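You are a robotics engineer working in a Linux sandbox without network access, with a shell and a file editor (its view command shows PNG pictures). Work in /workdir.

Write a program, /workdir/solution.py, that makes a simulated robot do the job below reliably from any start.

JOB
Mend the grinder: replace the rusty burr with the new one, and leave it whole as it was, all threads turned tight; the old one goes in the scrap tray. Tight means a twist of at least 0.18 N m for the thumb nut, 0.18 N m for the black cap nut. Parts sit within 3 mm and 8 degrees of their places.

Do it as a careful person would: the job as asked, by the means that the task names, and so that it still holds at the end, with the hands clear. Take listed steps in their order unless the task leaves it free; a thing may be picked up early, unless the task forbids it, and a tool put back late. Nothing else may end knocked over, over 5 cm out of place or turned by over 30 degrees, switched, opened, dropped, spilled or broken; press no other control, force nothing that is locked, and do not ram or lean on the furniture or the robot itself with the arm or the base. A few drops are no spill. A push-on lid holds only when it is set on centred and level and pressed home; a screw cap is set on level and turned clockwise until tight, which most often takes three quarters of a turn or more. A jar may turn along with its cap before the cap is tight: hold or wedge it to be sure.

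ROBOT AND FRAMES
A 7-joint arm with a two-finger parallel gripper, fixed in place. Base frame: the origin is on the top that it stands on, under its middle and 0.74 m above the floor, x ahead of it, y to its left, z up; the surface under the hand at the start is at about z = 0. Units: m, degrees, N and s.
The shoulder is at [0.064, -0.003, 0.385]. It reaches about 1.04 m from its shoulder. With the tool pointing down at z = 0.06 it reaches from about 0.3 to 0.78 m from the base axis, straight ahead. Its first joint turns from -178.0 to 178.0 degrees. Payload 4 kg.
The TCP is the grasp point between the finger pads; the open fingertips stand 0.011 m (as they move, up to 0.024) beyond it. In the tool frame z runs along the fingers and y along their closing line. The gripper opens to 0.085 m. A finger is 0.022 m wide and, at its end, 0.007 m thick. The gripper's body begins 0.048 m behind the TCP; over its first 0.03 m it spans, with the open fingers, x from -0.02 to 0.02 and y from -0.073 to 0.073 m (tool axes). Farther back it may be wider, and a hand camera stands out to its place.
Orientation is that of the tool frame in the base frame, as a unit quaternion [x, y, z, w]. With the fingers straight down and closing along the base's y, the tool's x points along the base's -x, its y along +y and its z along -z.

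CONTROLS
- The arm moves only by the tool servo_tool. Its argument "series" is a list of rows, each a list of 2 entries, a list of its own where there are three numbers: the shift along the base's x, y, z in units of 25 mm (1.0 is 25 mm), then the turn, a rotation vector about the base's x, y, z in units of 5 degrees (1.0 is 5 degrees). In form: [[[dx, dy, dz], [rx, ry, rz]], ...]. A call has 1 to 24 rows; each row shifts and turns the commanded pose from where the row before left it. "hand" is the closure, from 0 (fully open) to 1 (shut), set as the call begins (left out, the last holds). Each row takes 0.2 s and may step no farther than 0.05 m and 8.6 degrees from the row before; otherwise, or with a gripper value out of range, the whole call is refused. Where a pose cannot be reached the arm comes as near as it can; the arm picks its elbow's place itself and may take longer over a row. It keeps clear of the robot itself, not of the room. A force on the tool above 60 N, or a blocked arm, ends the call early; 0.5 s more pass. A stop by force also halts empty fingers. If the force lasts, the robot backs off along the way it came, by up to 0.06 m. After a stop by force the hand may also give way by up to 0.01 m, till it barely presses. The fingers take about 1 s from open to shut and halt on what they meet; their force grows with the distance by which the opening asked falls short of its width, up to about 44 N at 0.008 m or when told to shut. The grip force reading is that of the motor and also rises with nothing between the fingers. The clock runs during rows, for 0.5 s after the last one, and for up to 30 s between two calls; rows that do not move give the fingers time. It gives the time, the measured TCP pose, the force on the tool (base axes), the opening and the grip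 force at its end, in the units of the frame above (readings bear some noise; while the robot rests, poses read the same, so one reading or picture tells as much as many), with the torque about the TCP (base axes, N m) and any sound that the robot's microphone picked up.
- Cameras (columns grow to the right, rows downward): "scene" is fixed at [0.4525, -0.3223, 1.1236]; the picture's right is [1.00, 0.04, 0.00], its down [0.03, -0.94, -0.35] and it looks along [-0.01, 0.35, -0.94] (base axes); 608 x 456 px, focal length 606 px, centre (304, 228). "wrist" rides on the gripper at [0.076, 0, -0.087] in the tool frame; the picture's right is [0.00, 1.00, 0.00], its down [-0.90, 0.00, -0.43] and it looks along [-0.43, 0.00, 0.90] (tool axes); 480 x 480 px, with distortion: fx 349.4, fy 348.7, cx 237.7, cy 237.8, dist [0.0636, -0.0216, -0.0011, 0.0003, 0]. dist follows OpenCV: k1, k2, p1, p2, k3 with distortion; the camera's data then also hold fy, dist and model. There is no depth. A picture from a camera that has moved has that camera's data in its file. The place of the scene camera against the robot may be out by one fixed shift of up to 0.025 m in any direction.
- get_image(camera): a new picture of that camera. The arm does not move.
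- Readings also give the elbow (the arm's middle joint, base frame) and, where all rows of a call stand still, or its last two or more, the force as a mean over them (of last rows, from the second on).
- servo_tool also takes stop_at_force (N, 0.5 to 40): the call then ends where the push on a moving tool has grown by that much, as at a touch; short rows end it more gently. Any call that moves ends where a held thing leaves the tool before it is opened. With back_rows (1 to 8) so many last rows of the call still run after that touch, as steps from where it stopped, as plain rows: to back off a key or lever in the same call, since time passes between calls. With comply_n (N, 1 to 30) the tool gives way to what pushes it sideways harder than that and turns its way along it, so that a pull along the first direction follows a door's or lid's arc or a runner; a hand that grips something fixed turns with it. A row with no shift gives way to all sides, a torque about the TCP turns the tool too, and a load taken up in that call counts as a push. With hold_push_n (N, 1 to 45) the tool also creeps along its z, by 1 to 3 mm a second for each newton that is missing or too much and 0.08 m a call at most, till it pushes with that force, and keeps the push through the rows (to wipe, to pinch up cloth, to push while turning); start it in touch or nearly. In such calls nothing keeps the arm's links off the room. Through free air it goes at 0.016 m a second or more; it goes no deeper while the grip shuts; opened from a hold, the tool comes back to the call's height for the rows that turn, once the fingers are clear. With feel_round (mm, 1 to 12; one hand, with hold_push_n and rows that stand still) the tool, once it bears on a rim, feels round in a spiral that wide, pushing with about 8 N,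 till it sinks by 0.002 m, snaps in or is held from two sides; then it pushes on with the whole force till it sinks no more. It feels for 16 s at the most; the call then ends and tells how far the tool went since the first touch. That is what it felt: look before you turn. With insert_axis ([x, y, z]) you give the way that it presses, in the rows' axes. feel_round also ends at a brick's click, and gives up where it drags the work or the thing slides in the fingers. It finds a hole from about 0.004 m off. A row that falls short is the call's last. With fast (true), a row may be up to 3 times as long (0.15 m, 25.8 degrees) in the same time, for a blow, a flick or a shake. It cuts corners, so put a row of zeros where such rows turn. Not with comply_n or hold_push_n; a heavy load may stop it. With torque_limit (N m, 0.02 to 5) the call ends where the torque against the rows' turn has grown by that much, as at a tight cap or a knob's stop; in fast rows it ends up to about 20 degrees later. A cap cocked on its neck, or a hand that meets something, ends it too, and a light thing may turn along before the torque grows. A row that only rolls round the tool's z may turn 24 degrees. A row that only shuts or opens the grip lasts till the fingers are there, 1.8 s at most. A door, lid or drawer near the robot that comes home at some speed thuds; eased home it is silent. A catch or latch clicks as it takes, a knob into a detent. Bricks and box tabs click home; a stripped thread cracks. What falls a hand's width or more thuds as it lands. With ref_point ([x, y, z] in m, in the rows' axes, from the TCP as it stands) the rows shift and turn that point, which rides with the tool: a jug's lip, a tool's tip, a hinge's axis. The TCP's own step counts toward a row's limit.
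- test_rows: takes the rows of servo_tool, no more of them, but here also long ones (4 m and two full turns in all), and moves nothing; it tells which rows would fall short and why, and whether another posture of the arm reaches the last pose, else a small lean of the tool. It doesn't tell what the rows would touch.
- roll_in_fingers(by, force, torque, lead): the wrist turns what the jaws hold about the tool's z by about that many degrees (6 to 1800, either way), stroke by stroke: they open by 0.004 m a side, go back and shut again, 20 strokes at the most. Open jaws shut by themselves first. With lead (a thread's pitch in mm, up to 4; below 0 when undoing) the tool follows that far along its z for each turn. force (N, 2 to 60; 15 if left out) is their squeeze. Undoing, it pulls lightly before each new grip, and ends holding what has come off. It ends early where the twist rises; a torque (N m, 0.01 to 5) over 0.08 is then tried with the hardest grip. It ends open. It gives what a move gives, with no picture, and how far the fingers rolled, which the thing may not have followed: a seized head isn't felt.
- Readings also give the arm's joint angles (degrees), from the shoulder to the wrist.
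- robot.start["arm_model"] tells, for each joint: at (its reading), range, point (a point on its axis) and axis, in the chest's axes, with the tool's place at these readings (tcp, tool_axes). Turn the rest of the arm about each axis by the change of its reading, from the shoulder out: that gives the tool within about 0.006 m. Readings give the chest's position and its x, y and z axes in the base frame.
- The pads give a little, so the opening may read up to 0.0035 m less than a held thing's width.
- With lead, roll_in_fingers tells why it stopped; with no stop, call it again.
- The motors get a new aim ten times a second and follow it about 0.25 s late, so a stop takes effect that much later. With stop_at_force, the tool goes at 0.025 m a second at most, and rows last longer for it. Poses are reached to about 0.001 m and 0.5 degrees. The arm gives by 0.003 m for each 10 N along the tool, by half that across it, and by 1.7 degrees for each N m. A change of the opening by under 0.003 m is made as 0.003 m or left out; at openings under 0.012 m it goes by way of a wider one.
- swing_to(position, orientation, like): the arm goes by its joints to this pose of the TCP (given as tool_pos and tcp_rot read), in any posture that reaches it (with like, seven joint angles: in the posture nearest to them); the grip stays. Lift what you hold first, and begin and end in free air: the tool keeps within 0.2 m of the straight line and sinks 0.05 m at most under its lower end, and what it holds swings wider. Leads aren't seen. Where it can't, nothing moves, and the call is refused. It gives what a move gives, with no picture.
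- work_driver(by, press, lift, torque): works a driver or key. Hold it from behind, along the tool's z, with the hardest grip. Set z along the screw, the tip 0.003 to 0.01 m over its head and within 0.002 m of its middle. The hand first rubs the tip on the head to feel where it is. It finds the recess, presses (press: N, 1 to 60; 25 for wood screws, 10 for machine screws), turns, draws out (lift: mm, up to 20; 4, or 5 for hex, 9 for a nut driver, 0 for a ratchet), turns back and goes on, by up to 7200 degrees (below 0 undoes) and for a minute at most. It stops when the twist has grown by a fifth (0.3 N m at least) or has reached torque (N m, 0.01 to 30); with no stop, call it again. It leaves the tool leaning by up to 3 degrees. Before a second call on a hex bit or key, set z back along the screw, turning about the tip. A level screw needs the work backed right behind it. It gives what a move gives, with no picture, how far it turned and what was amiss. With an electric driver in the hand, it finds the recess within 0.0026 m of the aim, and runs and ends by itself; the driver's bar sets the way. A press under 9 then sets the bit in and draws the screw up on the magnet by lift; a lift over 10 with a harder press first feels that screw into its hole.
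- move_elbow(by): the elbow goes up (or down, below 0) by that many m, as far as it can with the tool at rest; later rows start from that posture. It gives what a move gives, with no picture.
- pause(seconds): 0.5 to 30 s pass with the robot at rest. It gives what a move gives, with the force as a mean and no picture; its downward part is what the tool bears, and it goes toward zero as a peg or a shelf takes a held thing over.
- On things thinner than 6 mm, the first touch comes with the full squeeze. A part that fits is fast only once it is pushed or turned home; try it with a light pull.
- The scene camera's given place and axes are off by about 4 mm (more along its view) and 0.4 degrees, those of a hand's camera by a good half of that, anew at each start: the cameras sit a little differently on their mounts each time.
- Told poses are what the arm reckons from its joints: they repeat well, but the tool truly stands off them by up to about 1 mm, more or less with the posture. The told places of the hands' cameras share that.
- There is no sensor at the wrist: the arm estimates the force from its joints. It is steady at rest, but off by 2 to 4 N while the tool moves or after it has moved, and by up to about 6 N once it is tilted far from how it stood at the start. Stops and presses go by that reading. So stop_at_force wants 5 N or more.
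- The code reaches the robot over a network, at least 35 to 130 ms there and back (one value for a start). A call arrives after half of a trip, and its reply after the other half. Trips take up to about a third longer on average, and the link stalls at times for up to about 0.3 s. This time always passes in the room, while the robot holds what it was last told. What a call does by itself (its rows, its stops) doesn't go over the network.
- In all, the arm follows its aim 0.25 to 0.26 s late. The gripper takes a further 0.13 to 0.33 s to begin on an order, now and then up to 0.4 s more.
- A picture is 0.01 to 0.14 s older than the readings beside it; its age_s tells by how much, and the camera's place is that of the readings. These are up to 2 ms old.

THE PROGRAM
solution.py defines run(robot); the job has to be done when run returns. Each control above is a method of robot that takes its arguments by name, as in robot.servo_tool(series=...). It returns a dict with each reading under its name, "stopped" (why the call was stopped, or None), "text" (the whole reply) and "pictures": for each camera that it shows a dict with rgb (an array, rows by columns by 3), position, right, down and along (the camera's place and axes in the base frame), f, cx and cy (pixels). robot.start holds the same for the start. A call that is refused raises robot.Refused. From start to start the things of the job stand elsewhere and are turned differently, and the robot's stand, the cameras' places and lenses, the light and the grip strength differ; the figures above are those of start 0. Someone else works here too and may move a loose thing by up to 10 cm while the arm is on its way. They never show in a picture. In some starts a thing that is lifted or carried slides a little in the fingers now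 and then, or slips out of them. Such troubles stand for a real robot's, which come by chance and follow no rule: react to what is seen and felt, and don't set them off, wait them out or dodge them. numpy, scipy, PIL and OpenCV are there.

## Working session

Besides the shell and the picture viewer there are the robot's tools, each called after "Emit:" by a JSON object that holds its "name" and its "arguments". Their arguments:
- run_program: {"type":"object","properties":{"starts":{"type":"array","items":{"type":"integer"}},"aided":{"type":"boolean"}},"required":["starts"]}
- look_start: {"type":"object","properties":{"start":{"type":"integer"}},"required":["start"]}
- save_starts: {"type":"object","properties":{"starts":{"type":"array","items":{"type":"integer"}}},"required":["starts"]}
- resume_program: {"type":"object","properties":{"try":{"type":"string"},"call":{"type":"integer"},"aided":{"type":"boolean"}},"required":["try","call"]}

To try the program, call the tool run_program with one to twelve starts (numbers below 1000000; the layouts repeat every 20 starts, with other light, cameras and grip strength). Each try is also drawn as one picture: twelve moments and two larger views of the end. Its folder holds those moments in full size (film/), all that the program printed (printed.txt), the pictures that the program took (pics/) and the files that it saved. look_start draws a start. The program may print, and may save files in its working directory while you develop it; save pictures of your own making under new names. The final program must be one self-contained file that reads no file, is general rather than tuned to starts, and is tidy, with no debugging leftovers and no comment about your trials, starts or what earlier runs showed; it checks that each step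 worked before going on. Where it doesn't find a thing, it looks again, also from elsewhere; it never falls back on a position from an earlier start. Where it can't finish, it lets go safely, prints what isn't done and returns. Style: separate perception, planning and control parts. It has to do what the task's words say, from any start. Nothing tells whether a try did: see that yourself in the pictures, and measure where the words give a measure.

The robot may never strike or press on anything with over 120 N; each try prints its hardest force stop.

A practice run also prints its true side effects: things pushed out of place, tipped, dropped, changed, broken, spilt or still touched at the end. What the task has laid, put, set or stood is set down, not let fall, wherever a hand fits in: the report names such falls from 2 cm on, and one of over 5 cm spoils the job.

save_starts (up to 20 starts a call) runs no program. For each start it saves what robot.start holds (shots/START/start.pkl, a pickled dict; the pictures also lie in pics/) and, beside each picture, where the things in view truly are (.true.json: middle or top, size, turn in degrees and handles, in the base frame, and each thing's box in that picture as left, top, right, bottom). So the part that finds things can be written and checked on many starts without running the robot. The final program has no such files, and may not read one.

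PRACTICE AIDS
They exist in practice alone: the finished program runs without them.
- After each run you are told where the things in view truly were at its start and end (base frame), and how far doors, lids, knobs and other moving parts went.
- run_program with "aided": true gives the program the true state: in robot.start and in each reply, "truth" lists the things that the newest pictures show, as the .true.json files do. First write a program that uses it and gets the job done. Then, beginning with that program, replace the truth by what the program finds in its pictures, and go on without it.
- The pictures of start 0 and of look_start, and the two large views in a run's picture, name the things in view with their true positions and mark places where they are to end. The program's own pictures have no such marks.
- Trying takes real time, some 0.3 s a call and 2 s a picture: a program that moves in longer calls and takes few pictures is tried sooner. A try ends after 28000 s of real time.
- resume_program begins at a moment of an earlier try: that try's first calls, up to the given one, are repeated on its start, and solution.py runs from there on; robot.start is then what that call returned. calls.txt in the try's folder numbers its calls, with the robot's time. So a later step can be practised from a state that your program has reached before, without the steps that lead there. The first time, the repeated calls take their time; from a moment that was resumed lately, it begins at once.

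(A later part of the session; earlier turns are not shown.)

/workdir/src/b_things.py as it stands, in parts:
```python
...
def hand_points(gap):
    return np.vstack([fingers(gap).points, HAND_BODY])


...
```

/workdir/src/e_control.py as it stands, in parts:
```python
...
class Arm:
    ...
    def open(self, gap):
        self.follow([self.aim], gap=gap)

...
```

```bash
cd /workdir; sed -n 1,340p src/e_control*
```

```text
# ======================================================================================
# Control
# ======================================================================================

MOST_TRIES, MOST_STROKES = 8, 20
PULL = 0.003        # a nut that follows a pull this long is not on its thread
TIGHT = 0.3         # N m
SEAT_PLAY = 0.007   # a part that catches on its post stands higher over its seat than this


class Trouble(Exception):
    """A step went wrong and may be tried again."""


class Stuck(Exception):
    """The job cannot be finished."""


class Arm:
    """Motions of the hand. `aim` is the commanded pose, in the frame that the hand's camera reports."""

    def __init__(self, robot):
        self.robot, self.reading = robot, robot.start
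        self.offset = np.zeros(3)
        self.aim = self.measured()
        self.loaded = False

    @property
    def gap(self):
        return self.reading['finger_gap']

    @property
    def height(self):
        return self.measured()[2, 3]

    @property
    def flipped(self):
        """Whether a steep lean has left the wrist bent the other way."""
        twist, bend = self.reading['joint angles'][4:6]
        return abs(twist) > 100 or bend < -20

    def measured(self):
        rotation = Rotation.from_quat(self.reading['tcp_rot']).as_rotvec(degrees=True)
        return shift(*(self.reading['tool_pos'] + self.offset)) @ turn(*rotation)

    def settle_on(self, tool):
        """Take over the pose that came with a picture; it is steadier than the readings."""
        self.offset += 0.3 * (tool[:3, 3] - self.measured()[:3, 3])
        self.aim = tool

    def _rows(self, poses):
        return [[((end - start)[:3, 3] / 0.025).round(5).tolist(), (turn_between(start, end) / 5).round(5).tolist()]
                for start, end in zip([self.aim] + poses, poses)]

    def follow(self, poses, gap=None, **options):
        """Go through the poses, one a row. False if something stopped the arm early."""
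        if gap is not None:
            options['hand'] = float(np.clip(1 - gap / FULL_GAP, 0, 1))
            self.loaded = self.loaded and gap == 0
        for first in range(0, len(poses), 24):
            batch = poses[first:first + 24]
            self.reading = self.robot.servo_tool(series=self._rows(batch), **options)
            stopped = bool(self.reading['stopped']) or 'out of reach' in self.reading['text']
            self.aim = self.measured() if stopped or 'hold_push_n' in options else batch[-1]
            if self.loaded and (self.gap < 0.006 or 'left the tool' in str(self.reading['stopped'])):
                self.loaded = False
                raise Trouble('it slipped out of the fingers')
            if stopped:
                return False
        return True

    def move(self, goal, step=0.02, force=None):
        """Go straight to a pose; with `force`, only as far as a touch. False if it stopped early."""
        start = self.aim
        way, turning = (goal - start)[:3, 3], turn_between(start, goal)
        count = math.ceil(max(np.linalg.norm(way) / step, np.linalg.norm(turning) / 6, 1))

        def along(share):
            return placed_at(turn(*share * turning) @ start, start[:3, 3] + share * way)

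        poses = [along(share) for share in np.linspace(0, 1, count + 1)[1:]]
        if self.follow(poses + [goal], **({'stop_at_force': force} if force else {})):
            return True
        if "row's line" in str(self.reading['stopped']):
            self.aim = along((self.aim - start)[:3, 3] @ way / max(way @ way, 1e-9))
        return False

    def rise(self, by, **options):
        return self.move(shift(z=by) @ self.aim, **options)

    def grip(self):
        self.follow([self.aim], gap=0)

    def open(self, gap):
        self.follow([self.aim], gap=gap)

    @staticmethod
    def rolling(start, angle):
        """Poses that roll the hand about its own axis, anticlockwise as seen from above."""
        return [start @ turn(z=-part) for part in np.linspace(0, angle, math.ceil(abs(angle) / 23) + 1)[1:]]

    def reaches(self, poses):
        picked = poses[:-1:len(poses) // 22 + 1] + poses[-1:]
        return 'fall short' not in self.robot.test_rows(series=self._rows(picked))['text']

    def swing_to(self, tool):
        """Go there in the plain posture, with the elbow up."""
        like = [bearing_of(tool[:3, 3]), 20, 0, 90, 0, 70, wrist_angle(tool)]
        try:
            self.reading = self.robot.swing_to(position=tool[:3, 3].tolist(), like=like,
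                                               orientation=Rotation.from_matrix(tool[:3, :3]).as_quat().tolist())
        except self.robot.Refused:
            return False
        self.aim = self.measured()
        return True


class Workshop:
    """What is known of the place, and the moves and looks that keep it up to date."""

    def __init__(self, robot):
        self.robot, self.arm = robot, Arm(robot)
        self.parts = grinder_parts()
        self.new_burr, self.tray = Thing('new burr', NEW_BURR, shift(z=BOARD_TOP)), Thing('scrap tray', TRAY)
        self.grinder = None
        self.table = Table()
        self.wrist_tint = self.scene_tint = None
        self.wrist_error, self.scene_error = np.eye(4), np.eye(4)
        self.failed_leans = []
        self.load = self.held = self.grasp = None       # the thing in the hand, its pose there and how it was taken

    def bodies(self, without=None):
        return [(GRINDER, self.grinder)] + [(thing.kind.shape, thing.pose)
                                            for thing in self.parts + [self.new_burr, self.tray]
                                            if thing is not without and thing.pose is not None]

    def terrain(self, without=None):
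        return Terrain(self.table, self.bodies(without))

    def finder(self, thing):
        return Finder(thing.kind, self.grinder, self.bodies(thing))

    def look(self):
        view = View(self.robot.get_image(camera='wrist')['pictures']['wrist'], self.wrist_tint, self.arm.gap)
        self.arm.settle_on(view.tool)
        view.move_camera(view.pose @ self.wrist_error)
        return view

    def overlook(self):
        view = View(self.robot.get_image(camera='scene')['pictures']['scene'], self.scene_tint)
        view.move_camera(self.scene_error @ view.pose)
        self.table.add_view(view)
        return view

    def look_from(self, point, height, wrist):
        self.travel(viewpoint(point, height, wrist), descend=False)
        view = self.look()
        if self.load:
            view.add_to_hand(self.load.kind.shape, self.held)
        self.table.add_view(view)
        return view

    def route_to(self, goal, gap, terrain):
        points = np.vstack([hand_points(self.arm.gap), hand_points(gap or self.arm.gap)])
        if self.load:
            points = np.vstack([points, apply(self.held, self.load.kind.shape.bulk)])
        return route(terrain, self.arm.aim, goal, points, clearance=0.015 if self.load else 0.025, floor=0.04)

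    def first_reached(self, tools, what):
        """The first of these poses that the arm can get to."""
        terrain = self.terrain()
        for number, tool in enumerate(itertools.islice(tools, 30)):
            failed = any(np.linalg.norm(tool - other) < 0.2 for other in self.failed_leans)
            if not failed and self.arm.reaches(self.route_to(tool, None, terrain) + [tool]):
                return number, tool
        raise Trouble(f'no way to {what}')

    def travel(self, goal, gap=None, descend=True):
        """Go to a pose over everything that is in the way; without `descend`, stay clear above it."""
        arm = self.arm
        if arm.flipped and tilt_of(arm.aim) > 170:
            self._unwind()
        poses = self.route_to(goal, gap, self.terrain())
        if poses[0][2, 3] > arm.aim[2, 3] + 0.001 and not arm.move(poses[0], force=20 if self.load else None):
            raise Trouble('the hand was held back as it rose')
        if not arm.follow(poses + poses[-1:], gap):
            self.failed_leans += [goal] if tilt_of(goal) < 160 else []
            passed = np.argmin([np.linalg.norm(pose - arm.aim) for pose in poses])
            arm.move(poses[max(0, passed - 4)])
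            raise Trouble('the arm stopped on its way')
        if descend and poses[-1][2, 3] > goal[2, 3] + 0.001 and not arm.move(goal, force=10):
            raise Trouble('the hand met something on its way down')

    def _unwind(self):
        """Swing back to the plain posture, high above everything."""
        arm = self.arm
        arm.rise(max(0.0, 0.33 - arm.height), force=20)
        arm.swing_to(viewpoint(arm.aim[:3, 3], 0.38, 0))

    # Finding things

    def survey(self):
        """Measure the grinder and the errors of both cameras, map the table and find the loose things."""
        scenes, rough = self._spot_grinder()
        views = [self.look()]
        ring = apply(rough, circle(0.17, 0.0, sides=100))
        views[0].balance_on(ring[views[0].lookup(~views[0].hand_mask, ring)])
        self.wrist_tint = views[0].tint
        close = spot_grinder(views[0])
        rough = rough if close is None else close
        for wrist in (-120, 0, 120):
            self.arm.move(viewpoint(rough[:3, 3], 0.24, (wrist + wrist_angle(self.arm.aim)) / 2), step=0.04)
            self.arm.move(viewpoint(rough[:3, 3], 0.24, wrist), step=0.04)
            views.append(self.look())
        match, self.wrist_error = measure_grinder(views, rough, self.parts)
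        if match.score < 0.35:
            raise Trouble('the pictures do not show a whole grinder')
        self.grinder = match.pose
        for part in self.parts:
            part.pose = part.last = self.grinder @ part.seat
        self.table.add_body(GRINDER, self.grinder)
        for view in views:
            view.move_camera(view.pose @ self.wrist_error)
            self.table.add_view(view)
        for scene in scenes:
            scene.balance_on(ring)
            self.scene_tint, seen = scene.tint, spot_grinder(scene)
            if seen is not None:
                self.scene_error = shift(*(self.grinder - seen)[:3, 3])
        for scene in scenes:
            scene.move_camera(self.scene_error @ scene.pose)
            self.table.add_view(scene)
        views = [self.overlook()] + scenes
        for thing in (self.tray, self.new_burr):
            self.find(thing, views)

    def _spot_grinder(self):
        """Find the grinder roughly, with the arm moved about if need be, and go high above it."""
        arm, scenes = self.arm, []
        for bearing in (None, 0, 45, -45, 90, -90):
            arm.move(placed_at(arm.aim, [*arm.aim[:2, 3], 0.42]), step=0.04)
            if bearing is not None:
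                arm.swing_to(viewpoint(apply(shift(*ARM_AXIS) @ turn(z=bearing), [0.5, 0, 0]), 0.42, 0))
            scenes.append(View(self.robot.get_image(camera='scene')['pictures']['scene']))
            rough = spot_grinder(scenes[-1])
            if rough is None:
                rough = spot_grinder(self.look())
            if rough is not None and any(arm.swing_to(viewpoint(rough[:3, 3], z, 0)) for z in (0.42, 0.38, 0.34)):
                arm.move(viewpoint(rough[:3, 3], 0.32, 0), step=0.04)
                return scenes, rough
        raise Stuck('the grinder was not found')

    def find(self, thing, views=()):
        """Search for a thing: in these pictures, round the hand and where it last was, then all over the table."""
        thing.pose, tried = None, []
        for views in itertools.chain([views], self._search_views()):
            finder = self.finder(thing)
            candidates, fresh = [match for view in views for match in finder.candidates(view)], 0
            if views and thing.last is not None:
                candidates.append(Match(thing.last, 0.15))
            for match in ranked(candidates):
                place = apply(match.pose, thing.kind.shape.centre)
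                if match.score < 0.12 or fresh == 2 or not within_sight(place):
                    continue
                if all(np.linalg.norm(place - other) > 0.02 for other in tried):
                    tried.append(place)
                    fresh += 1
                    if self._inspect(thing, match.pose):
                        return
        raise Stuck(f'the {thing.name} was not found')

    def _search_views(self):
        start = self.arm.aim[:3, 3].copy()
        yield [self.look_from(start, 0.25, float(np.clip(wrist_angle(self.arm.aim), -120, 120)))]
        yield [self.look_from(start, 0.3, wrist) for wrist in (-120, 0, 120)] + [self.overlook()]
        places = self.table.points[::30, ::30][self.table.top()[::30, ::30]]
        for place in sorted(filter(within_sight, places), key=lambda place: np.linalg.norm(place - start)):
            yield [self.look_from(place, 0.3, 0)]

    def _inspect(self, thing, guess):
        """Look closely from two sides, and note the thing's pose if it is there."""
        shape = thing.kind.shape
        place = apply(guess, shape.centre)
        height = apply(guess, shape.corners)[:, 2].max() + 0.06 + 0.6 * np.ptp(shape.corners, axis=0).max()
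        side = math.copysign(55, wrist_angle(self.arm.aim))
        views = [self.look_from(place, height, wrist) for wrist in (side, -side)]
        match = self.finder(thing).identify(views, guess)
        if match.score >= thing.kind.sure:
            self.note(thing, match.pose)
        return thing.pose is not None

    def confirm(self, thing, view):
        """Check in one close picture that a thing is about where it should be, and note just where."""
        finder = self.finder(thing)
        if self.on_post(thing):
            match = finder.follow([view], thing.pose, ON_POST, placed_at(view.tool, thing.pose[:3, 3]))
        else:
            match = finder.track([view], thing.pose)
        thing.pose = None
        if match.score < 0.75 * thing.kind.sure:
            raise Trouble('it is not where it was expected')
        self.note(thing, match.pose)

    def note(self, thing, pose):
        """Record a pose, less the small tilts and heights that only come from the fit."""
        thing.pose = pose = thing.kind.plainest(pose, thing.last)
        if tilt_of(pose) < 4:
            pose = tilted(pose, thing.kind.shape.centre, 0)
        if self.on_post(thing):
            seat = self.grinder @ thing.seat
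            if self.seated(thing) and (tilt_of(pose) < 4 or thing.kind is not CRANK):
                pose = placed_at(tilted(pose, [0, 0, 0], 0), seat[:3, 3])
            pose = placed_at(pose, [*seat[:2, 3], pose[2, 3]])
        elif abs(apply(pose, thing.kind.shape.corners)[:, 2].min()) < 0.003:
            pose = resting(thing.kind.shape, pose, 0.0)
            self.table.add_body(thing.kind.shape, pose)
        thing.pose = thing.last = pose

    def _from_seat(self, thing):
        return inverse(self.grinder @ thing.seat) @ thing.pose

    def on_post(self, thing):
        if thing.seat is None or thing.pose is None:
            return False
        off = self._from_seat(thing)
        return np.linalg.norm(off[:2, 3]) < 0.005 and tilt_of(off) < 25 and off[2, 3] > -0.006

    def seated(self, thing):
        """Whether it sits in its place. The crank droops on the spindle till the cap nut clamps it."""
        if not self.on_post(thing):
            return False
        off, droops = self._from_seat(thing), thing.kind is CRANK
        turned = abs(wrap(yaw_of(off), thing.kind.symmetry)) if thing.kind.symmetry else 0
        return off[2, 3] < (0.004 if thing.threaded else SEAT_PLAY) and tilt_of(off) < (18 if droops else 8) and turned < 9

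    def on_grinder(self, thing):
        points = apply(inverse(self.grinder) @ thing.pose, thing.kind.shape.bulk)
        return bool(((np.abs(points[:, :2]) < BOARD_HALF).all(axis=1) & (points[:, 2] > BOARD_TOP - 0.005)).any())
```

```bash
cd /workdir; sed -n 340,700p src/e_control*; cat dev/mk.sh dev/resume.py dev/drop.py
```

```text
        return bool(((np.abs(points[:, :2]) < BOARD_HALF).all(axis=1) & (points[:, 2] > BOARD_TOP - 0.005)).any())

    def in_tray(self, thing):
        centre = apply(inverse(self.tray.pose) @ thing.pose, thing.kind.shape.centre)
        return bool((np.abs(centre) < [0.055, 0.04, 0.032]).all())

    # Taking and setting down

    def pick(self, thing):
        """Take the thing from wherever it is; one that is on its thread is unscrewed."""
        if self.load is thing:
            return
        arm = self.arm
        if thing.pose is None:
            self.find(thing)
        if tilt_of(thing.pose) > 40 and not thing.kind.handle:
            self._push_upright(thing)
        grasp = self._choose_grasp(thing)
        self.travel(grasp.tool @ shift(z=-0.05), grasp.gap)
        self.confirm(thing, self.look())
        grasp = self._choose_grasp(thing)
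        approach = grasp.tool @ shift(z=-0.04)
        if np.linalg.norm(turn_between(arm.aim, approach)) > 20 or abs(grasp.gap - arm.gap) > 0.004:
            self.travel(approach, grasp.gap)
        planned = thing.pose
        try:
            if not (arm.move(approach) and arm.move(grasp.tool, force=8)):
                raise Trouble('the fingers met something before they were round it')
            view = self.look()
            self.confirm(thing, view)
            if np.linalg.norm((thing.pose - planned)[:2, 3]) > 0.004:
                raise Trouble('it has moved')
            arm.grip()
            if arm.gap < 0.008:
                raise Trouble('the fingers closed on nothing')
        except Trouble:
            thing.pose = None
            arm.open(grasp.gap)
            arm.move(approach, force=15)
            raise
        held = inverse(view.tool) @ thing.pose
        self.held, thing.tight = shift(y=-apply(held, grasp.handle)[1]) @ held, False
        if thing.threaded and self.on_post(thing):
            self._unscrew(thing, grasp.gap)
        self.load, self.grasp, thing.pose, arm.loaded = thing, grasp, None, True

    def _push_upright(self, thing):
        """The hopper on its side is too wide for the fingers; a push at its rim tips it back on to its plate."""
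        way, tools = pushes_upright(thing, self.terrain(thing))
        self.travel(self.first_reached(tools, 'push it upright')[1], gap=0)
        self.arm.move(shift(*way) @ self.arm.aim, step=0.005, force=12)
        self.arm.rise(0.06)
        self.arm.open(0.045)
        self.find(thing)

    def _choose_grasp(self, thing):
        options = grasps(thing, self.grinder, self.terrain(thing), heading_of(self.arm.aim))
        return options[self.first_reached((grasp.tool for grasp in options), 'take it')[0]]

    def check_hold(self):
        """Look at the thing in the fingers and note its pose there. Returns how far it has slid."""
        view, shape, finder = self.look(), self.load.kind.shape, self.finder(self.load)
        pads = view.tool @ shift(z=0.015)
        match = finder.either_way_up([view], finder.follow([view], view.tool @ self.held, IN_FINGERS, pads))
        if match.score < 0.75 * self.load.kind.sure:
            return math.inf
        before, self.held = self.held, inverse(view.tool) @ match.pose
        return np.linalg.norm(apply(self.held, shape.corners) - apply(before, shape.corners), axis=1).mean()

    def park(self):
        """Set what is held down on a free place of the table, upright if the grasp allows."""
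        scene, terrain = self.overlook(), self.terrain()
        places = free_places(terrain, scene, self.arm.aim[:3, 3])
        tools = parking_poses(self.load, self.held, self.grasp, places, self.grinder, terrain)
        self.set_down(self.first_reached(tools, 'a free place')[1], 0.0)

    def set_down(self, tool, level):
        arm, thing = self.arm, self.load
        self.travel(shift(z=0.04) @ tool, descend=False)
        self.check_hold()
        pose = tool @ self.held
        if not self.grasp.regrasps and not level and tilt_of(pose) < 40:
            pose = tilted(pose, thing.kind.shape.centre, 0)
        tool = resting(thing.kind.shape, pose, level) @ inverse(self.held)
        arm.move(placed_at(tool, [*tool[:2, 3], arm.aim[2, 3]]))
        if arm.move(shift(z=0.008) @ tool, force=8) and arm.rise(-0.022, step=0.001, force=6):
            raise Trouble('it touched nothing when it was lowered')
        self.let_go(resting(thing.kind.shape, arm.aim @ self.held, level))

    def let_go(self, pose):
        """Open the fingers, draw back and see that the thing stays in that pose, or how it has settled."""
        arm, thing = self.arm, self.load
        self.load, thing.pose, thing.last = None, pose, pose
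        arm.open(self.grasp.gap)
        arm.move(arm.aim @ shift(z=-0.05), step=0.01)
        if self.grasp.regrasps:
            self.find(thing)
        else:
            self.confirm(thing, self.look())

    # Threads and posts

    def _unscrew(self, nut, gap):
        """Turn anticlockwise, stroke by stroke, till the nut follows a light pull."""
        arm, upright = self.arm, self.arm.aim
        rise = STROKE / 360 * THREAD_PITCH
        for stroke in range(MOST_STROKES):
            start = shift(z=stroke * rise) @ upright @ turn(z=wrist_angle(upright) + STROKE / 2)
            self._wind_to(start, gap)
            low = arm.height
            poses = [start] + arm.rolling(start, STROKE)
            if not arm.follow(poses + [shift(z=rise + PULL) @ poses[-1]] * 3, gap=0) or arm.gap < 0.008:
                break
            if arm.height - low > rise + PULL / 2:
                if arm.rise(0.008, step=0.002, force=8):
                    return
        nut.pose = None
        arm.open(gap)
        arm.rise(0.04)
        raise Trouble('it does not come off its thread')

    def _wind_to(self, start, gap):
        """With open fingers, go to the pose at which the next stroke starts."""
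        arm = self.arm
        level = start @ turn(z=wrist_angle(start) - wrist_angle(arm.aim))
        if not arm.follow([arm.aim, level] + arm.rolling(level, wrist_angle(start) - wrist_angle(level)), gap):
            raise Trouble('the open fingers caught on something')

    def line_up(self, part):
        """Hold the part just above its post. Returns the hand's pose with the part in its seat."""
        arm = self.arm
        post = STUD_TOP if part.kind is THUMB_NUT else SPINDLE_TOP
        above = shift(z=post + 0.005 - part.seat[2, 3])
        _, hover = self.first_reached((above @ tool for tool in seated_poses(part, self.grinder, self.held)), 'its seat')
        self.travel(hover, descend=False)
        slid = self.check_hold()
        crooked = tilt_of(tool_pose([0, 0, 0], 0) @ self.held)
        if slid > 0.003 or crooked > 8:
            raise Trouble('it has slid in the fingers')
        foot = apply(above @ self.grinder @ part.seat, [0, 0, 0])
        for _ in range(3):
            tool = min(seated_poses(part, self.grinder, self.held),
                       key=lambda tool: abs(wrap(heading_of(tool) - heading_of(arm.aim))))
            if crooked < 4 or part.threaded:
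                tool = tool_pose([0, 0, 0], heading_of(tool))
            hover = shift(*(foot - apply(tool @ self.held, [0, 0, 0]))) @ tool
            if np.linalg.norm((hover - arm.aim)[:3, 3] * [1, 1, 0.2]) < 0.0005:
                break
            arm.move(hover, step=0.005, force=8)
            self.look()
        return inverse(above) @ placed_at(arm.aim, [*arm.aim[:2, 3], hover[2, 3]])

    def slide_on(self, part, seated):
        """Lower the part down its post; where it catches, feel for the way on."""
        arm, above = self.arm, self.arm.aim
        for attempt in range(5):
            arm.move(placed_at(arm.aim, [*arm.aim[:2, 3], seated[2, 3] - SEAT_PLAY]), step=0.002, force=6)
            if arm.height < seated[2, 3] + SEAT_PLAY:
                return
            if attempt % 2 and part.kind.symmetry:
                poses = [arm.aim @ turn(z=angle) for angle in (0, 2, 4, 6, 4, 2, 0, -2, -4, -6, -4, -2, 0)]
                arm.follow(poses, hold_push_n=6)
            else:
                arm.follow([arm.aim] * 2, hold_push_n=8, feel_round=3)
        arm.move(placed_at(arm.aim, [*arm.aim[:2, 3], above[2, 3]]), force=20)
        raise Trouble('it does not go down to its seat')

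    def screw_on(self, nut, seated):
        """Start the nut on its thread and turn it clockwise till it is tight.

        The torque reading is noisy, so the nut has to refuse three strokes in a row.
        """
        arm, gap = self.arm, self.grasp.gap
        self._start_thread(seated)
        upright = placed_at(tool_pose([0, 0, 0], heading_of(arm.aim)),
                            [*apply(self.grinder, nut.seat[:3, 3])[:2], arm.aim[2, 3]])
        start = upright @ turn(z=wrist_angle(upright) - STROKE / 2)
        self.load, nut.last = None, self.grinder @ nut.seat
        refusals = 0
        for _ in range(MOST_STROKES):
            self._wind_to(start, gap)
            stopped = not arm.follow([start] + arm.rolling(start, -STROKE), gap=0, torque_limit=TIGHT)
            if arm.gap < 0.008:
                raise Trouble('it has fallen off its thread')
            turned = (wrist_angle(start) - wrist_angle(arm.aim) + 20) % 360 - 20
            refusals = refusals + 1 if stopped and turned < 45 else 0
            nut.tight = refusals == 3
            if nut.tight:
                break
            start = shift(z=-min(turned / 360 * THREAD_PITCH, max(0.0, start[2, 3] - seated[2, 3]))) @ start
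        self.load = nut

    def _start_thread(self, seated):
        """Press the nut on its post and turn it, till it holds against a light pull."""
        arm, above = self.arm, self.arm.aim
        for attempt in range(5):
            arm.move(placed_at(arm.aim, [*arm.aim[:2, 3], seated[2, 3]]), step=0.001, force=6)
            if attempt > 1:
                arm.follow([arm.aim] * 2, hold_push_n=8, feel_round=3)
            if arm.height < seated[2, 3] + 0.0015:
                break
            pressed = shift(z=-0.002) @ arm.aim
            arm.follow([pressed] + arm.rolling(pressed, STROKE / 2 - wrist_angle(pressed)))
            arm.follow(arm.rolling(arm.aim, -STROKE), torque_limit=TIGHT)
            low = placed_at(arm.aim, [*arm.aim[:2, 3], arm.height])
            arm.follow([shift(z=PULL) @ low] * 3)
            if arm.height - low[2, 3] < PULL / 2:
                arm.move(low)
                return
        arm.move(placed_at(arm.aim, [*arm.aim[:2, 3], above[2, 3]]), force=20)
        raise Trouble('it does not take the thread')

    def recover(self):
        """After trouble: set the load down for a fresh look, or let what has fallen come to rest."""
        arm, thing = self.arm, self.load
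        if thing and arm.loaded and arm.gap > 0.006:
            self.park()
            thing.pose = None
        else:
            if thing:
                self.load, thing.last = None, arm.aim @ self.held
            arm.open(max(arm.gap, 0.045))
            self.robot.pause(seconds=2)
        if arm.flipped:
            self._unwind()


class Repair:
    """The job: take the grinder apart, change the burr and put it together again."""

    def __init__(self, robot):
        self.shop = shop = Workshop(robot)
        *outer, rusty = shop.parts
        self.steps = ([('find the grinder, the tray and the new burr', shop.survey)]
                      + [(f'take off the {part.name}', partial(self.take_off, part)) for part in outer]
                      + [('put the rusty burr in the scrap tray', partial(self.scrap, rusty))]
                      + [(f'fit the {part.name}', partial(self.fit, part)) for part in [shop.new_burr] + outer[::-1]]
                      + [('check the grinder and draw the hand clear', partial(self.check, outer))])

    def run(self):
        for number, (name, step) in enumerate(self.steps):
            try:
                self._persist(name, step)
            except Stuck as reason:
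                print(f'Stopped: {reason}. Not done: ' + '; '.join(name for name, _ in self.steps[number:]) + '.')
                self._withdraw()
                return
        print('Done: the burr is changed, the threads are tight and the old burr is in the tray.')

    def _persist(self, name, step):
        for attempt in range(MOST_TRIES):
            try:
                if attempt:
                    self.shop.recover()
                return step()
            except (Trouble, self.shop.robot.Refused) as trouble:
                print(f'Trouble while trying to {name}: {trouble}.')
        raise Stuck(f'could not {name}')

    def _withdraw(self):
        shop, arm = self.shop, self.shop.arm
        with contextlib.suppress(Trouble, Stuck, shop.robot.Refused):
            if shop.load:
                shop.park()
        with contextlib.suppress(Trouble, shop.robot.Refused):
            if arm.loaded:
                arm.rise(-arm.height, step=0.004, force=6)
            arm.open(max(arm.gap, 0.045))
            arm.rise(max(0.0, 0.33 - arm.height), force=20)

    def take_off(self, part):
        shop = self.shop
        if shop.load is not part and part.pose is None:
            shop.find(part)
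        if shop.load is part or shop.on_grinder(part):
            shop.pick(part)
            shop.park()

    def scrap(self, burr):
        shop, tray = self.shop, self.shop.tray
        if shop.load is not burr and burr.pose is None:
            shop.find(burr)
        if shop.load is burr or not shop.in_tray(burr):
            shop.pick(burr)
            self._see_tray()
            tools = tray_poses(burr.kind.shape, shop.held, shop.grasp.gap, tray.pose, shop.terrain())
            shop.set_down(shop.first_reached(tools, 'the tray')[1], TRAY_FLOOR)
        self._see_tray()
        if not shop.in_tray(burr):
            raise Trouble('it is not in the tray')

    def _see_tray(self):
        shop, tray = self.shop, self.shop.tray
        if tray.pose is not None:
            view = shop.look_from(tray.pose[:3, 3], 0.16, 0)
            with contextlib.suppress(Trouble):
                return shop.confirm(tray, view)
        shop.find(tray)

    def fit(self, part):
        shop = self.shop
        if shop.load is not part and part.pose is None:
            shop.find(part)
        if shop.seated(part) and (part.tight or not part.threaded):
            return
        shop.pick(part)
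        for _ in range(4):
            if shop.grasp.regrasps:
                shop.park()
                shop.pick(part)
        if shop.grasp.regrasps:
            raise Trouble('it could not be stood upright')
        seated = shop.line_up(part)
        (shop.screw_on if part.threaded else shop.slide_on)(part, seated)
        shop.let_go(shop.grinder @ part.seat)
        if not shop.seated(part):
            raise Trouble('it is not in its seat')

    def check(self, parts):
        shop = self.shop
        views = [shop.look_from(shop.grinder[:3, 3], 0.24, wrist) for wrist in (-120, 0, 120)]
        shop.travel(viewpoint(shop.grinder[:3, 3], 0.33, 0), gap=FULL_GAP)
        for part in parts:
            seat, finder = shop.grinder @ part.seat, shop.finder(part)
            match = best(finder.refine(views, seat @ turn(z=yaw), ON_POST, seat) for yaw in (-4, 0, 4))
            shop.note(part, match.pose)
            if match.score < part.kind.sure / 2 or not shop.seated(part) or (part.threaded and not part.tight):
                raise Stuck(f'the {part.name} is not tight in its seat')


def run(robot):
    Repair(robot).run()
#!/bin/bash
# mk.sh dev [extra] | final
cd /workdir
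if [ "$1" = final ]; then cat src/*.py > solution.py; else cat src/*.py dev/wrap.py $2 > solution.py; fi
python -c "import solution" && wc -l solution.py


# ---- resume harness: the survey is replayed from a recording, the parts' poses come from its truth ----
class _Replay:
    class Refused(Exception): pass
    def __init__(s, rec): s.rec, s.i = rec, 0; s.start = s.un(rec[0][2])
    @staticmethod
    def un(r):
        r = dict(r); r['pictures'] = {k: dict(p, rgb=cv2.imdecode(p['rgb'], 1)) for k, p in r['pictures'].items()}; return r
    def __getattr__(s, name):
        def call(**k):
            s.i += 1
            while s.rec[s.i][0] != name or s.rec[s.i][1].get('camera') != k.get('camera'): s.i += 1
            if isinstance(s.rec[s.i][2], str): raise s.Refused(s.rec[s.i][2])
            return s.un(s.rec[s.i][2])
        return call
def _real_run(robot):
    run, call, step, lost, count = min(_CASES, key=lambda c: np.linalg.norm(np.subtract(_pickle.load(open(f'/workdir/runs/{c[0]}/calls.pkl', 'rb'))[c[1]][2]['tool_pos'], robot.start['tool_pos'])))
    rec = _pickle.load(open(f'/workdir/runs/{run}/calls.pkl', 'rb'))
    job = Repair(_Replay(rec)); shop = job.shop
    global _LOG
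    keep, _LOG = _LOG, None
    shop.survey(); _LOG = keep
    import re
    names = {'thumb nut': None, 'black cap nut': 0, 'grinder crank': 1, 'black collar': 2, 'grinder hopper': 5, 'rusty burr': 6}
    things = {t.name: t for t in shop.parts + [shop.new_burr]}; current = None
    for l in open(f'/workdir/runs/{run}/log.txt'):
        if not l.split() or not l.split()[0].isdigit() or int(l.split()[0]) > call: continue
        m = re.search(r'(?:TAKE_OFF|FIT|SCRAP) (.*)$', l)
        if m: current = things[m[1]]
        m = re.search(r'~ (?:track|follow) ([a-z ]+) [\d.]+ at (\S+) yaw (\S+) tilt', l)
        if m and current and _NAMES[current.kind] == m[1]:
            pose = turn(z=float(m[3]) + (90 if current.kind is HOPPER and run < '015' else 0))
            shop.note(current, shift(*np.array(eval(m[2])) / 1e3 - apply(pose, current.kind.shape.centre)) @ pose); current.tight = 'FIT' in step.upper()
    if lost: things[lost].pose = None
    shop.robot = shop.arm.robot = robot; shop.arm.reading = robot.start; shop.arm.aim = shop.arm.measured()
    k = [n for n, _ in job.steps].index(step); job.steps = job.steps[k:k + count]
    shop.recover()
    job.run()


# ---- fault injection: let go of the load at a random row ----
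_CHANCE, _SKIP = 0.5, ()
_plain_install = _install
def _install():
    _plain_install()
    st = dict(rows=None, done=set(), rng=None, phase='')
    pick, follow = Workshop.pick, Arm.follow
    def my_pick(self, thing):
        if st['rng'] is None: st['rng'] = np.random.default_rng(int(self.robot.start['pictures']['scene']['rgb'].sum()))
        fresh = self.load is not thing
        pick(self, thing)
        key = (thing.name, self.new_burr.pose is not None and self.seated(self.new_burr))
        if fresh:
            st['rows'] = None
            if key not in st['done'] and thing.name not in _SKIP and st['rng'].random() < _CHANCE:
                st['rows'] = st['rng'].uniform(0.02, 0.26)
            st['done'].add(key)
    def my_follow(self, poses, gap=None, **options):
        if self.loaded and st['rows'] is not None and gap is None and 'hold_push_n' not in options:
            way = np.cumsum([np.linalg.norm((b - a)[:3, 3]) for a, b in zip([self.aim] + poses, poses)])
            if way[-1] > st['rows']:
                k = int(np.searchsorted(way, st['rows'])); st['rows'] = None
                if not follow(self, poses[:k + 1], **options): return False
                _log('INJECTED DROP')
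                follow(self, [self.aim], gap=self.gap + 0.014); follow(self, [self.aim], gap=0)
                if self.gap < 0.006: raise Trouble('it slipped out of the fingers')
                self.loaded = True
                return follow(self, poses[k + 1:], **options) if poses[k + 1:] else True
            st['rows'] -= way[-1]
        if 'torque_limit' in options or gap is not None and self.loaded: st['rows'] = None
        return follow(self, poses, gap, **options)
    Workshop.pick, Arm.follow = my_pick, my_follow
```

```bash
cd /workdir; python - <<'E'
p='src/e_control.py'
s=open(p).read()
old="""        points = np.vstack([hand_points(self.arm.gap), hand_points(gap or self.arm.gap)])
"""
new="""        gaps = [self.arm.gap] if gap is None else np.linspace(self.arm.gap, gap, 3)
        points = np.vstack([hand_points(gap) for gap in gaps])
"""
assert old in s
open(p,'w').write(s.replace(old,new))
E
cat /tmp/cases.py; cat dev/resume.py /tmp/cases.py > /tmp/extra.py; dev/mk.sh dev /tmp/extra.py; cat dev/wrap.py | head -120
```

```text
_CASES = [('014_start12', 216, 'take off the hopper', 'hopper', 4), ('014_start18', 212, 'take off the hopper', 'hopper', 4)]
1816 solution.py


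# ---- development wrapper ----
import pickle as _pickle, traceback as _tb, time as _time, builtins as _bi, functools as _ft, copy as _copy
_LOG = None
_DEPTH = [0]
_STATE = dict(n=0, t=0.0, truth=[], shop=None)
def _log(*a):
    if _LOG:
        _LOG.write(f"{_STATE['n']:4d} {_STATE['t']:6.1f} " + '  ' * _DEPTH[0] + ' '.join(str(x) for x in a) + '\n'); _LOG.flush()
def print(*a):
    _log('PRINT', *a); _bi.print(*a)
def _r(v, k=1, s=1e3): return str(np.round(np.asarray(v, float) * s, k).tolist()).replace(' ', '')
_NAMES = {NEW_BURR: 'new burr', RUSTY_BURR: 'rusty burr', HOPPER: 'grinder hopper', THUMB_NUT: 'thumb nut', COLLAR: 'black collar',
          CRANK: 'grinder crank', CAP_NUT: 'black cap nut', TRAY: 'bmill scrap'}
def _err(kind, pose):
    if pose is None: return 'None'
    c = apply(pose, kind.shape.centre)
    out = f'at {_r(c, 0)} yaw {yaw_of(pose):.0f} tilt {tilt_of(pose):.1f}'
    T = [t for t in _STATE['truth'] if t['name'] == _NAMES[kind]]
    if T:
        pos = lambda t: np.array(t['centre']) if 'centre' in t else np.array(t['top']) + [0, 0, 0.011]
        t = min(T, key=lambda t: np.linalg.norm(pos(t) - c))
        dy = wrap(yaw_of(pose) - t['yaw'] + (90 if kind in (CRANK, HOPPER) else 0), kind.symmetry) if kind.symmetry else 0
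        out += f" ERR {_r(c - pos(t))} dyaw {dy:.1f} truetilt {t.get('tilt')}"
    return out
class _Proxy:
    def __init__(s, robot):
        s._r = robot; s.Refused = robot.Refused; s.start = robot.start; s.rec = [('start', {}, s._pack(robot.start))]
    @staticmethod
    def _pack(r):
        r = dict(r)
        r['pictures'] = {k: dict(p, rgb=cv2.imencode('.png', p['rgb'])[1]) for k, p in (r.get('pictures') or {}).items()}
        return r
    def __getattr__(s, name):
        f = getattr(s._r, name)
        def call(**k):
            _STATE['n'] += 1
            try: r = f(**k)
            except s.Refused as e:
                s.rec.append((name, k, str(e))); _log('.', name, 'REFUSED', str(e)[:300]); raise
            s.rec.append((name, k, s._pack(r)))
            _STATE['t'] = r.get('time', _STATE['t'])
            if name == 'get_image': _STATE['truth'] = r.get('truth') or []; _log('. pic', k['camera'])
            elif name == 'test_rows':
                if 'every row' not in r['text']: _log('. test', r['text'][:200].replace('\n', '|'))
            else:
                o = {a: (round(b, 2) if isinstance(b, float) else b) for a, b in k.items() if a not in ('series', 'position', 'orientation', 'like')}
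                R = np.eye(4); R[:3, :3] = Rotation.from_quat(r['tcp_rot']).as_matrix(); J = r['joint angles']
                tot = np.sum(k['series'], axis=0) if 'series' in k else np.zeros((2, 3))
                _log('.', name[:5], len(k.get('series', [])), f"d{_r(tot[0], 1, 25)} r{_r(tot[1], 0, 5)}", o or '', f"-> p{_r(r['tool_pos'])} h{heading_of(R):.0f} F{_r(r['contact_force'], 1, 1)} Tz{r['wrist_torque'][2]} g{r['finger_gap'] * 1e3:.1f} J{J[2]:.0f},{J[4]:.0f},{J[5]:.0f},{J[6]:.0f}",
                     ('STOP ' + str(r['stopped'])[:70]) if r['stopped'] else '', 'OUTOFREACH' if 'out of reach' in r['text'] else '',
                     *[l[:150] for l in r['text'].split('\n') if l.startswith(('sound', 'felt', 'feel', 'heard')) or 'microphone' in l])
            return r
        return call
def _trace(cls, name, after=None):
    f = getattr(cls, name)
    @_ft.wraps(f)
    def g(self, *a, **k):
        _log(name.upper(), *[x.name for x in a if isinstance(x, Thing)])
        _DEPTH[0] += 1
        try:
            r = f(self, *a, **k)
            if after: _log('=', after(self, r, *a))
            return r
        finally: _DEPTH[0] -= 1
    setattr(cls, name, g)
def _quiet(cls, name, after):
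    f = getattr(cls, name)
    @_ft.wraps(f)
    def g(self, *a, **k):
        outer = not _STATE.get('busy'); _STATE['busy'] = True; t0 = _time.process_time()
        try: r = f(self, *a, **k)
        finally:
            if outer: _STATE['busy'] = False
        if outer: _log('~', name, after(self, r, *a), f'({_time.process_time() - t0:.1f}s)')
        return r
    setattr(cls, name, g)
def _held(s):
    out = f'held {_r(s.held[:3, 3])} crook {tilt_of(tool_pose([0, 0, 0], 0) @ s.held):.1f}'
    return out
def _gerr(s):
    T = [t for t in _STATE['truth0'] if t['name'] == 'grinder hopper']
    out = f'grinder {_r(s.grinder[:3, 3])} yaw {yaw_of(s.grinder):.1f} camerr {_r(s.wrist_error[:3, 3])} scene {_r(s.scene_error[:3, 3])}'
    return out + (f" ERR {_r(s.grinder[:2, 3] - T[0]['centre'][:2])} {wrap(yaw_of(s.grinder) - T[0]['yaw']):.1f}" if T else '')
def _install():
    for n in ('find', '_inspect', 'park', 'set_down', 'let_go', '_unscrew', 'slide_on', 'screw_on', '_start_thread', 'recover', 'line_up', '_push_upright', '_unwind'):
        if hasattr(Workshop, n): _trace(Workshop, n)
    _trace(Workshop, 'survey', lambda s, r: _gerr(s))
    _trace(Workshop, 'pick', lambda s, r, t: _held(s) + f' regrasps {s.grasp.regrasps} next {s.grasp.next_pitch:.0f}')
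    _trace(Workshop, 'check_hold', lambda s, r: _held(s) + f' slid {r * 1e3:.1f}')
    for n in ('take_off', 'scrap', 'fit', 'check'): _trace(Repair, n)
    for n in ('identify', 'track', 'follow', 'refine', 'either_way_up'):
        _quiet(Finder, n, lambda s, r, *a: f'{_NAMES[s.kind]} {r.score:.2f} ' + _err(s.kind, r.pose))
    _quiet(Finder, 'candidates', lambda s, r, *a: _NAMES[s.kind] + ' ' + '; '.join(f'{m.score:.2f} ' + _r(m.pose[:3, 3], 0) for m in ranked(r)[:4]))
    global measure_grinder
    _mg = measure_grinder
    def measure_grinder(*a):
        r = _mg(*a); _log('~ measure_grinder', round(r[0].score, 2)); return r
_real_run = run
def run(robot):
    global _LOG
    _LOG = open('log.txt', 'w'); _install()
    _STATE['truth0'] = robot.start.get('truth') or []
    p = _Proxy(robot)
    try: _real_run(p)
    except Exception:
        _log(_tb.format_exc()); _bi.print('CRASH', _tb.format_exc()[-600:])
    _log('END cpu', round(_time.process_time()))
    _pickle.dump(p.rec, open('calls.pkl', 'wb'))
```

Emit:
{"name": "resume_program", "arguments": {"try": "014_start12", "call": 216, "aided": true}}

```text
start 12: the program ran to its end; ended at 815 s after 133 calls; force stops 0; side effects: none; picture: runs/020_start12/film.png
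truly, at the start (base frame, m): new burr middle [0.237, 0.31, 0.018], turned 13.0 degrees; grinder hopper middle [0.45, 0.34, 0.1], turned -180.0 degrees; black collar middle [0.45, 0.34, 0.137], turned 180.0 degrees; grinder crank middle [0.45, 0.296, 0.168], turned -90.0 degrees; thumb nut middle [0.535, 0.34, 0.087], turned -180.0 degrees; thumb nut middle [0.365, 0.34, 0.087], turned -180.0 degrees; black cap nut middle [0.45, 0.34, 0.167], turned -180.0 degrees; rusty burr middle [0.45, 0.34, 0.088], turned -180.0 degrees; bmill scrap top [0.136, 0.484, 0.004], turned 171.0 degrees
truly, at the end (base frame, m): new burr middle [0.45, 0.34, 0.088], turned 1.0 degrees; grinder hopper middle [0.298, 0.393, 0.035], turned -94.0 degrees; black collar middle [0.37, 0.219, 0.007], turned -128.0 degrees; grinder crank middle [0.549, 0.219, 0.024], turned 174.0 degrees; thumb nut middle [0.622, 0.308, 0.011], turned -98.0 degrees; thumb nut middle [0.257, 0.366, 0.012], turned -104.0 degrees; black cap nut middle [0.442, 0.471, 0.011], turned -81.0 degrees; rusty burr middle [0.136, 0.485, 0.022], turned -144.0 degrees; bmill scrap top [0.136, 0.484, 0.004], turned 171.0 degrees; scrap tray middle [0.136, 0.484, 0.015], turned 171.0 degrees
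Trouble while trying to fit the hopper: no way to take it.
Trouble while trying to fit the hopper: no way to take it.
Trouble while trying to fit the hopper: no way to take it.
Trouble while trying to fit the hopper: no way to take it.
Trouble while trying to fit the hopper: no way to take it.
Trouble while trying to fit the hopper: no way to take it.
Trouble while trying to fit the hopper: no way to take it.
Trouble while trying to fit the hopper: no way to take it.
Stopped: could not fit the hopper. Not done: fit the hopper.
```

```bash
cd /workdir; grep -n -A28 "_PUSH_UPRIGHT" runs/020_start12/log.txt | cut -c1-230 | head -90
```

```text
82:  52  628.9     _PUSH_UPRIGHT hopper
83-  54  631.3       . servo 4 d[0.0,0.0,44.7] r[0.0,0.0,0.0]  -> p[449.9,340.4,215.0] h1 F[0.9,1.3,1.1] Tz-0.01 g40.1 J1,-1,54,-40  
84-  55  635.5       . servo 14 d[-197.9,84.1,-81.4] r[0.0,-0.0,-33.0] {'hand': 1.0} -> p[251.4,424.2,133.3] h-32 F[1.5,0.0,1.7] Tz0.12 g0.0 J10,-11,36,-87  
85-  56  637.8       . servo 3 d[0.0,0.0,-37.5] r[0.0,0.0,0.0] {'stop_at_force': 10} -> p[252.1,424.3,95.5] h-32 F[0.5,0.9,2.0] Tz0.01 g0.0 J9,-12,32,-86  
86-  57  641.4       . servo 15 d[55.1,-34.5,0.0] r[0.0,0.0,0.0] {'stop_at_force': 12} -> p[306.4,389.8,96.0] h-32 F[-0.1,0.7,0.7] Tz0.08 g0.0 J8,-12,30,-79  
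87-  58  642.8       . servo 4 d[0.0,0.0,60.0] r[0.0,0.0,0.0]  -> p[306.0,389.5,155.8] h-32 F[0.2,2.0,0.2] Tz-0.09 g0.0 J10,-10,38,-80  
88-  59  644.4       . servo 1 d[0.0,0.0,0.0] r[0.0,0.0,0.0] {'hand': 0.47} -> p[306.0,389.5,155.5] h-32 F[0.3,1.9,0.4] Tz-0.09 g44.9 J10,-10,38,-80  
89-  59  644.4       FIND hopper
90-  60  646.2         . servo 6 d[0.0,0.0,94.2] r[0.0,0.0,0.0]  -> p[306.8,389.6,250.0] h-32 F[0.5,0.7,1.4] Tz0.1 g44.9 J12,-8,53,-82  
91-  61  646.2         . pic wrist
92-  61  646.2         ~ candidates grinder hopper 0.27 [302.0,388.0,0.0]; 0.09 [298.0,636.0,-0.0] (0.5s)
93-  61  646.2         _INSPECT hopper
94-  62  649.0           . servo 7 d[-4.0,-2.1,-9.5] r[-0.0,0.0,35.0]  -> p[302.0,387.1,239.8] h3 F[1.6,1.2,0.8] Tz0.1 g44.9 J2,-2,51,-54  
95-  63  649.0           . pic wrist
96-  64  653.0           . servo 16 d[0.3,0.2,0.2] r[0.0,0.0,110.0]  -> p[302.2,387.4,240.1] h113 F[1.5,0.0,0.8] Tz0.12 g44.9 J-27,18,53,39  
97-  65  653.0           . pic wrist
98-  65  653.0           ~ identify grinder hopper 0.30 at [307.0,394.0,46.0] yaw 164 tilt 22.3 ERR [5.1,-0.2,4.1] dyaw -0.8 truetilt 39 (6.5s)
99-  65  653.0         _INSPECT hopper
100-  66  660.8           . servo 3 d[-10.6,16.0,23.7] r[0.0,-0.0,2.0]  -> p[291.3,403.8,264.5] h115 F[0.7,1.4,-0.6] Tz-0.16 g44.9 J-29,18,58,40  
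101-  67  660.8           . pic wrist
102-  68  664.8           . servo 16 d[0.2,-0.4,-0.4] r[-0.0,-0.0,-110.0]  -> p[292.0,403.3,263.7] h5 F[2.3,1.5,1.4] Tz0.2 g44.9 J-0,0,55,-55  
103-  69  664.8           . pic wrist
104-  69  664.8           ~ identify grinder hopper 0.27 at [298.0,393.0,34.0] yaw 165 tilt 65.2 ERR [-3.5,-1.3,-7.6] dyaw -0.4 truetilt 39 (7.1s)
105-  70  674.9         . servo 11 d[14.7,-13.5,36.5] r[0.0,0.0,-67.0]  -> p[306.0,390.6,301.2] h-62 F[0.2,-0.5,0.0] Tz0.01 g44.9 J16,-8,62,-112  
106-  71  674.9         . pic wrist
107-  72  679.1         . servo 17 d[0.5,-0.5,-1.0] r[-0.0,-0.0,120.0]  -> p[306.4,389.8,299.5] h58 F[1.9,0.5,1.5] Tz-0.03 g45.2 J-13,7,62,-6  
108-  73  679.1         . pic wrist
109-  74  683.4         . servo 18 d[-0.0,0.2,0.9] r[0.0,0.0,120.0]  -> p[306.0,389.8,300.5] h178 F[1.5,1.4,1.7] Tz-0.03 g44.9 J-42,24,65,99  
110-  75  683.4         . pic wrist
--
165: 107  760.2     _PUSH_UPRIGHT hopper
166- 109  765.7       . servo 19 d[-37.4,-20.9,-103.3] r[0.0,0.0,-128.0] {'hand': 1.0} -> p[289.7,395.9,137.4] h-16 F[0.5,0.5,1.7] Tz0.09 g0.0 J10,-12,36,-65  
167- 110  768.0       . servo 3 d[0.0,0.0,-37.5] r[0.0,0.0,0.0] {'stop_at_force': 10} -> p[289.5,395.7,99.0] h-16 F[1.6,1.5,0.9] Tz0.03 g0.0 J9,-13,31,-64  
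168- 111  771.6       . servo 15 d[62.6,-17.5,0.0] r[0.0,0.0,0.0] {'stop_at_force': 12} -> p[352.2,376.9,99.0] h-16 F[-0.4,1.3,1.6] Tz-0.07 g0.0 J8,-11,33,-58  
169- 112  773.0       . servo 4 d[0.0,0.0,60.0] r[0.0,0.0,0.0]  -> p[352.6,377.3,159.3] h-16 F[-0.6,1.9,0.0] Tz-0.07 g0.0 J10,-10,41,-59  
170- 113  774.6       . servo 1 d[0.0,0.0,0.0] r[0.0,0.0,0.0] {'hand': 0.47} -> p[352.8,377.4,159.3] h-16 F[-0.8,1.7,-0.1] Tz-0.07 g45.2 J10,-10,41,-59  
171- 113  774.6       FIND hopper
172- 114  776.2         . servo 5 d[0.0,0.0,90.0] r[0.0,0.0,0.0]  -> p[352.4,377.4,249.2] h-16 F[-0.4,1.0,1.5] Tz0.09 g45.2 J12,-8,54,-61  
173- 115  776.2         . pic wrist
174- 115  776.2         ~ candidates grinder hopper 0.30 [296.0,394.0,0.0]; 0.27 [283.0,601.0,28.0] (0.5s)
175- 115  776.2         _INSPECT hopper
176- 116  778.5           . servo 5 d[-56.0,16.2,-8.9] r[-0.0,0.0,20.0]  -> p[296.1,393.6,240.8] h4 F[0.5,1.5,1.3] Tz0.05 g45.2 J8,-5,51,-50  
177- 117  778.5           . pic wrist
178- 118  782.5           . servo 16 d[0.8,-0.0,-0.3] r[-0.0,0.0,110.0]  -> p[298.0,393.7,240.3] h114 F[-0.6,0.3,0.4] Tz0.06 g45.2 J-22,15,53,42  
179- 119  782.5           . pic wrist
180- 119  782.5           ~ identify grinder hopper 0.61 at [297.0,394.0,34.0] yaw 176 tilt 10.7 ERR [-0.7,1.0,-1.0] dyaw -0.3 truetilt 11 (6.3s)
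181- 119  782.5 PRINT Trouble while trying to fit the hopper: no way to take it.
182- 119  782.5 RECOVER
183- 120  789.9   . servo 1 d[0.0,0.0,0.0] r[0.0,0.0,0.0] {'hand': 0.47} -> p[298.0,393.8,240.3] h114 F[-0.5,0.4,0.5] Tz0.05 g45.2 J-22,15,53,42  
184- 121  792.5   . pause 0 d[0.0,0.0,0.0] r[0.0,0.0,0.0] {'seconds': 2} -> p[298.0,393.8,240.3] h114 F[-0.3,0.7,0.5] Tz0.06 g45.2 J-22,15,53,42  
185- 121  792.5 FIT hopper
186- 121  792.5   PICK hopper
187- 121  792.5 PRINT Trouble while trying to fit the hopper: no way to take it.
188- 121  792.5 RECOVER
189- 122  793.3   . servo 1 d[0.0,0.0,0.0] r[0.0,0.0,0.0] {'hand': 0.47} -> p[298.0,393.8,240.3] h114 F[-0.4,0.5,0.5] Tz0.05 g45.2 J-22,15,53,42  
190- 123  795.9   . pause 0 d[0.0,0.0,0.0] r[0.0,0.0,0.0] {'seconds': 2} -> p[298.0,393.8,240.3] h114 F[-0.4,0.6,0.4] Tz0.05 g45.2 J-22,15,53,42  
191- 123  795.9 FIT hopper
192- 123  795.9   PICK hopper
193- 123  795.9 PRINT Trouble while trying to fit the hopper: no way to take it.
```

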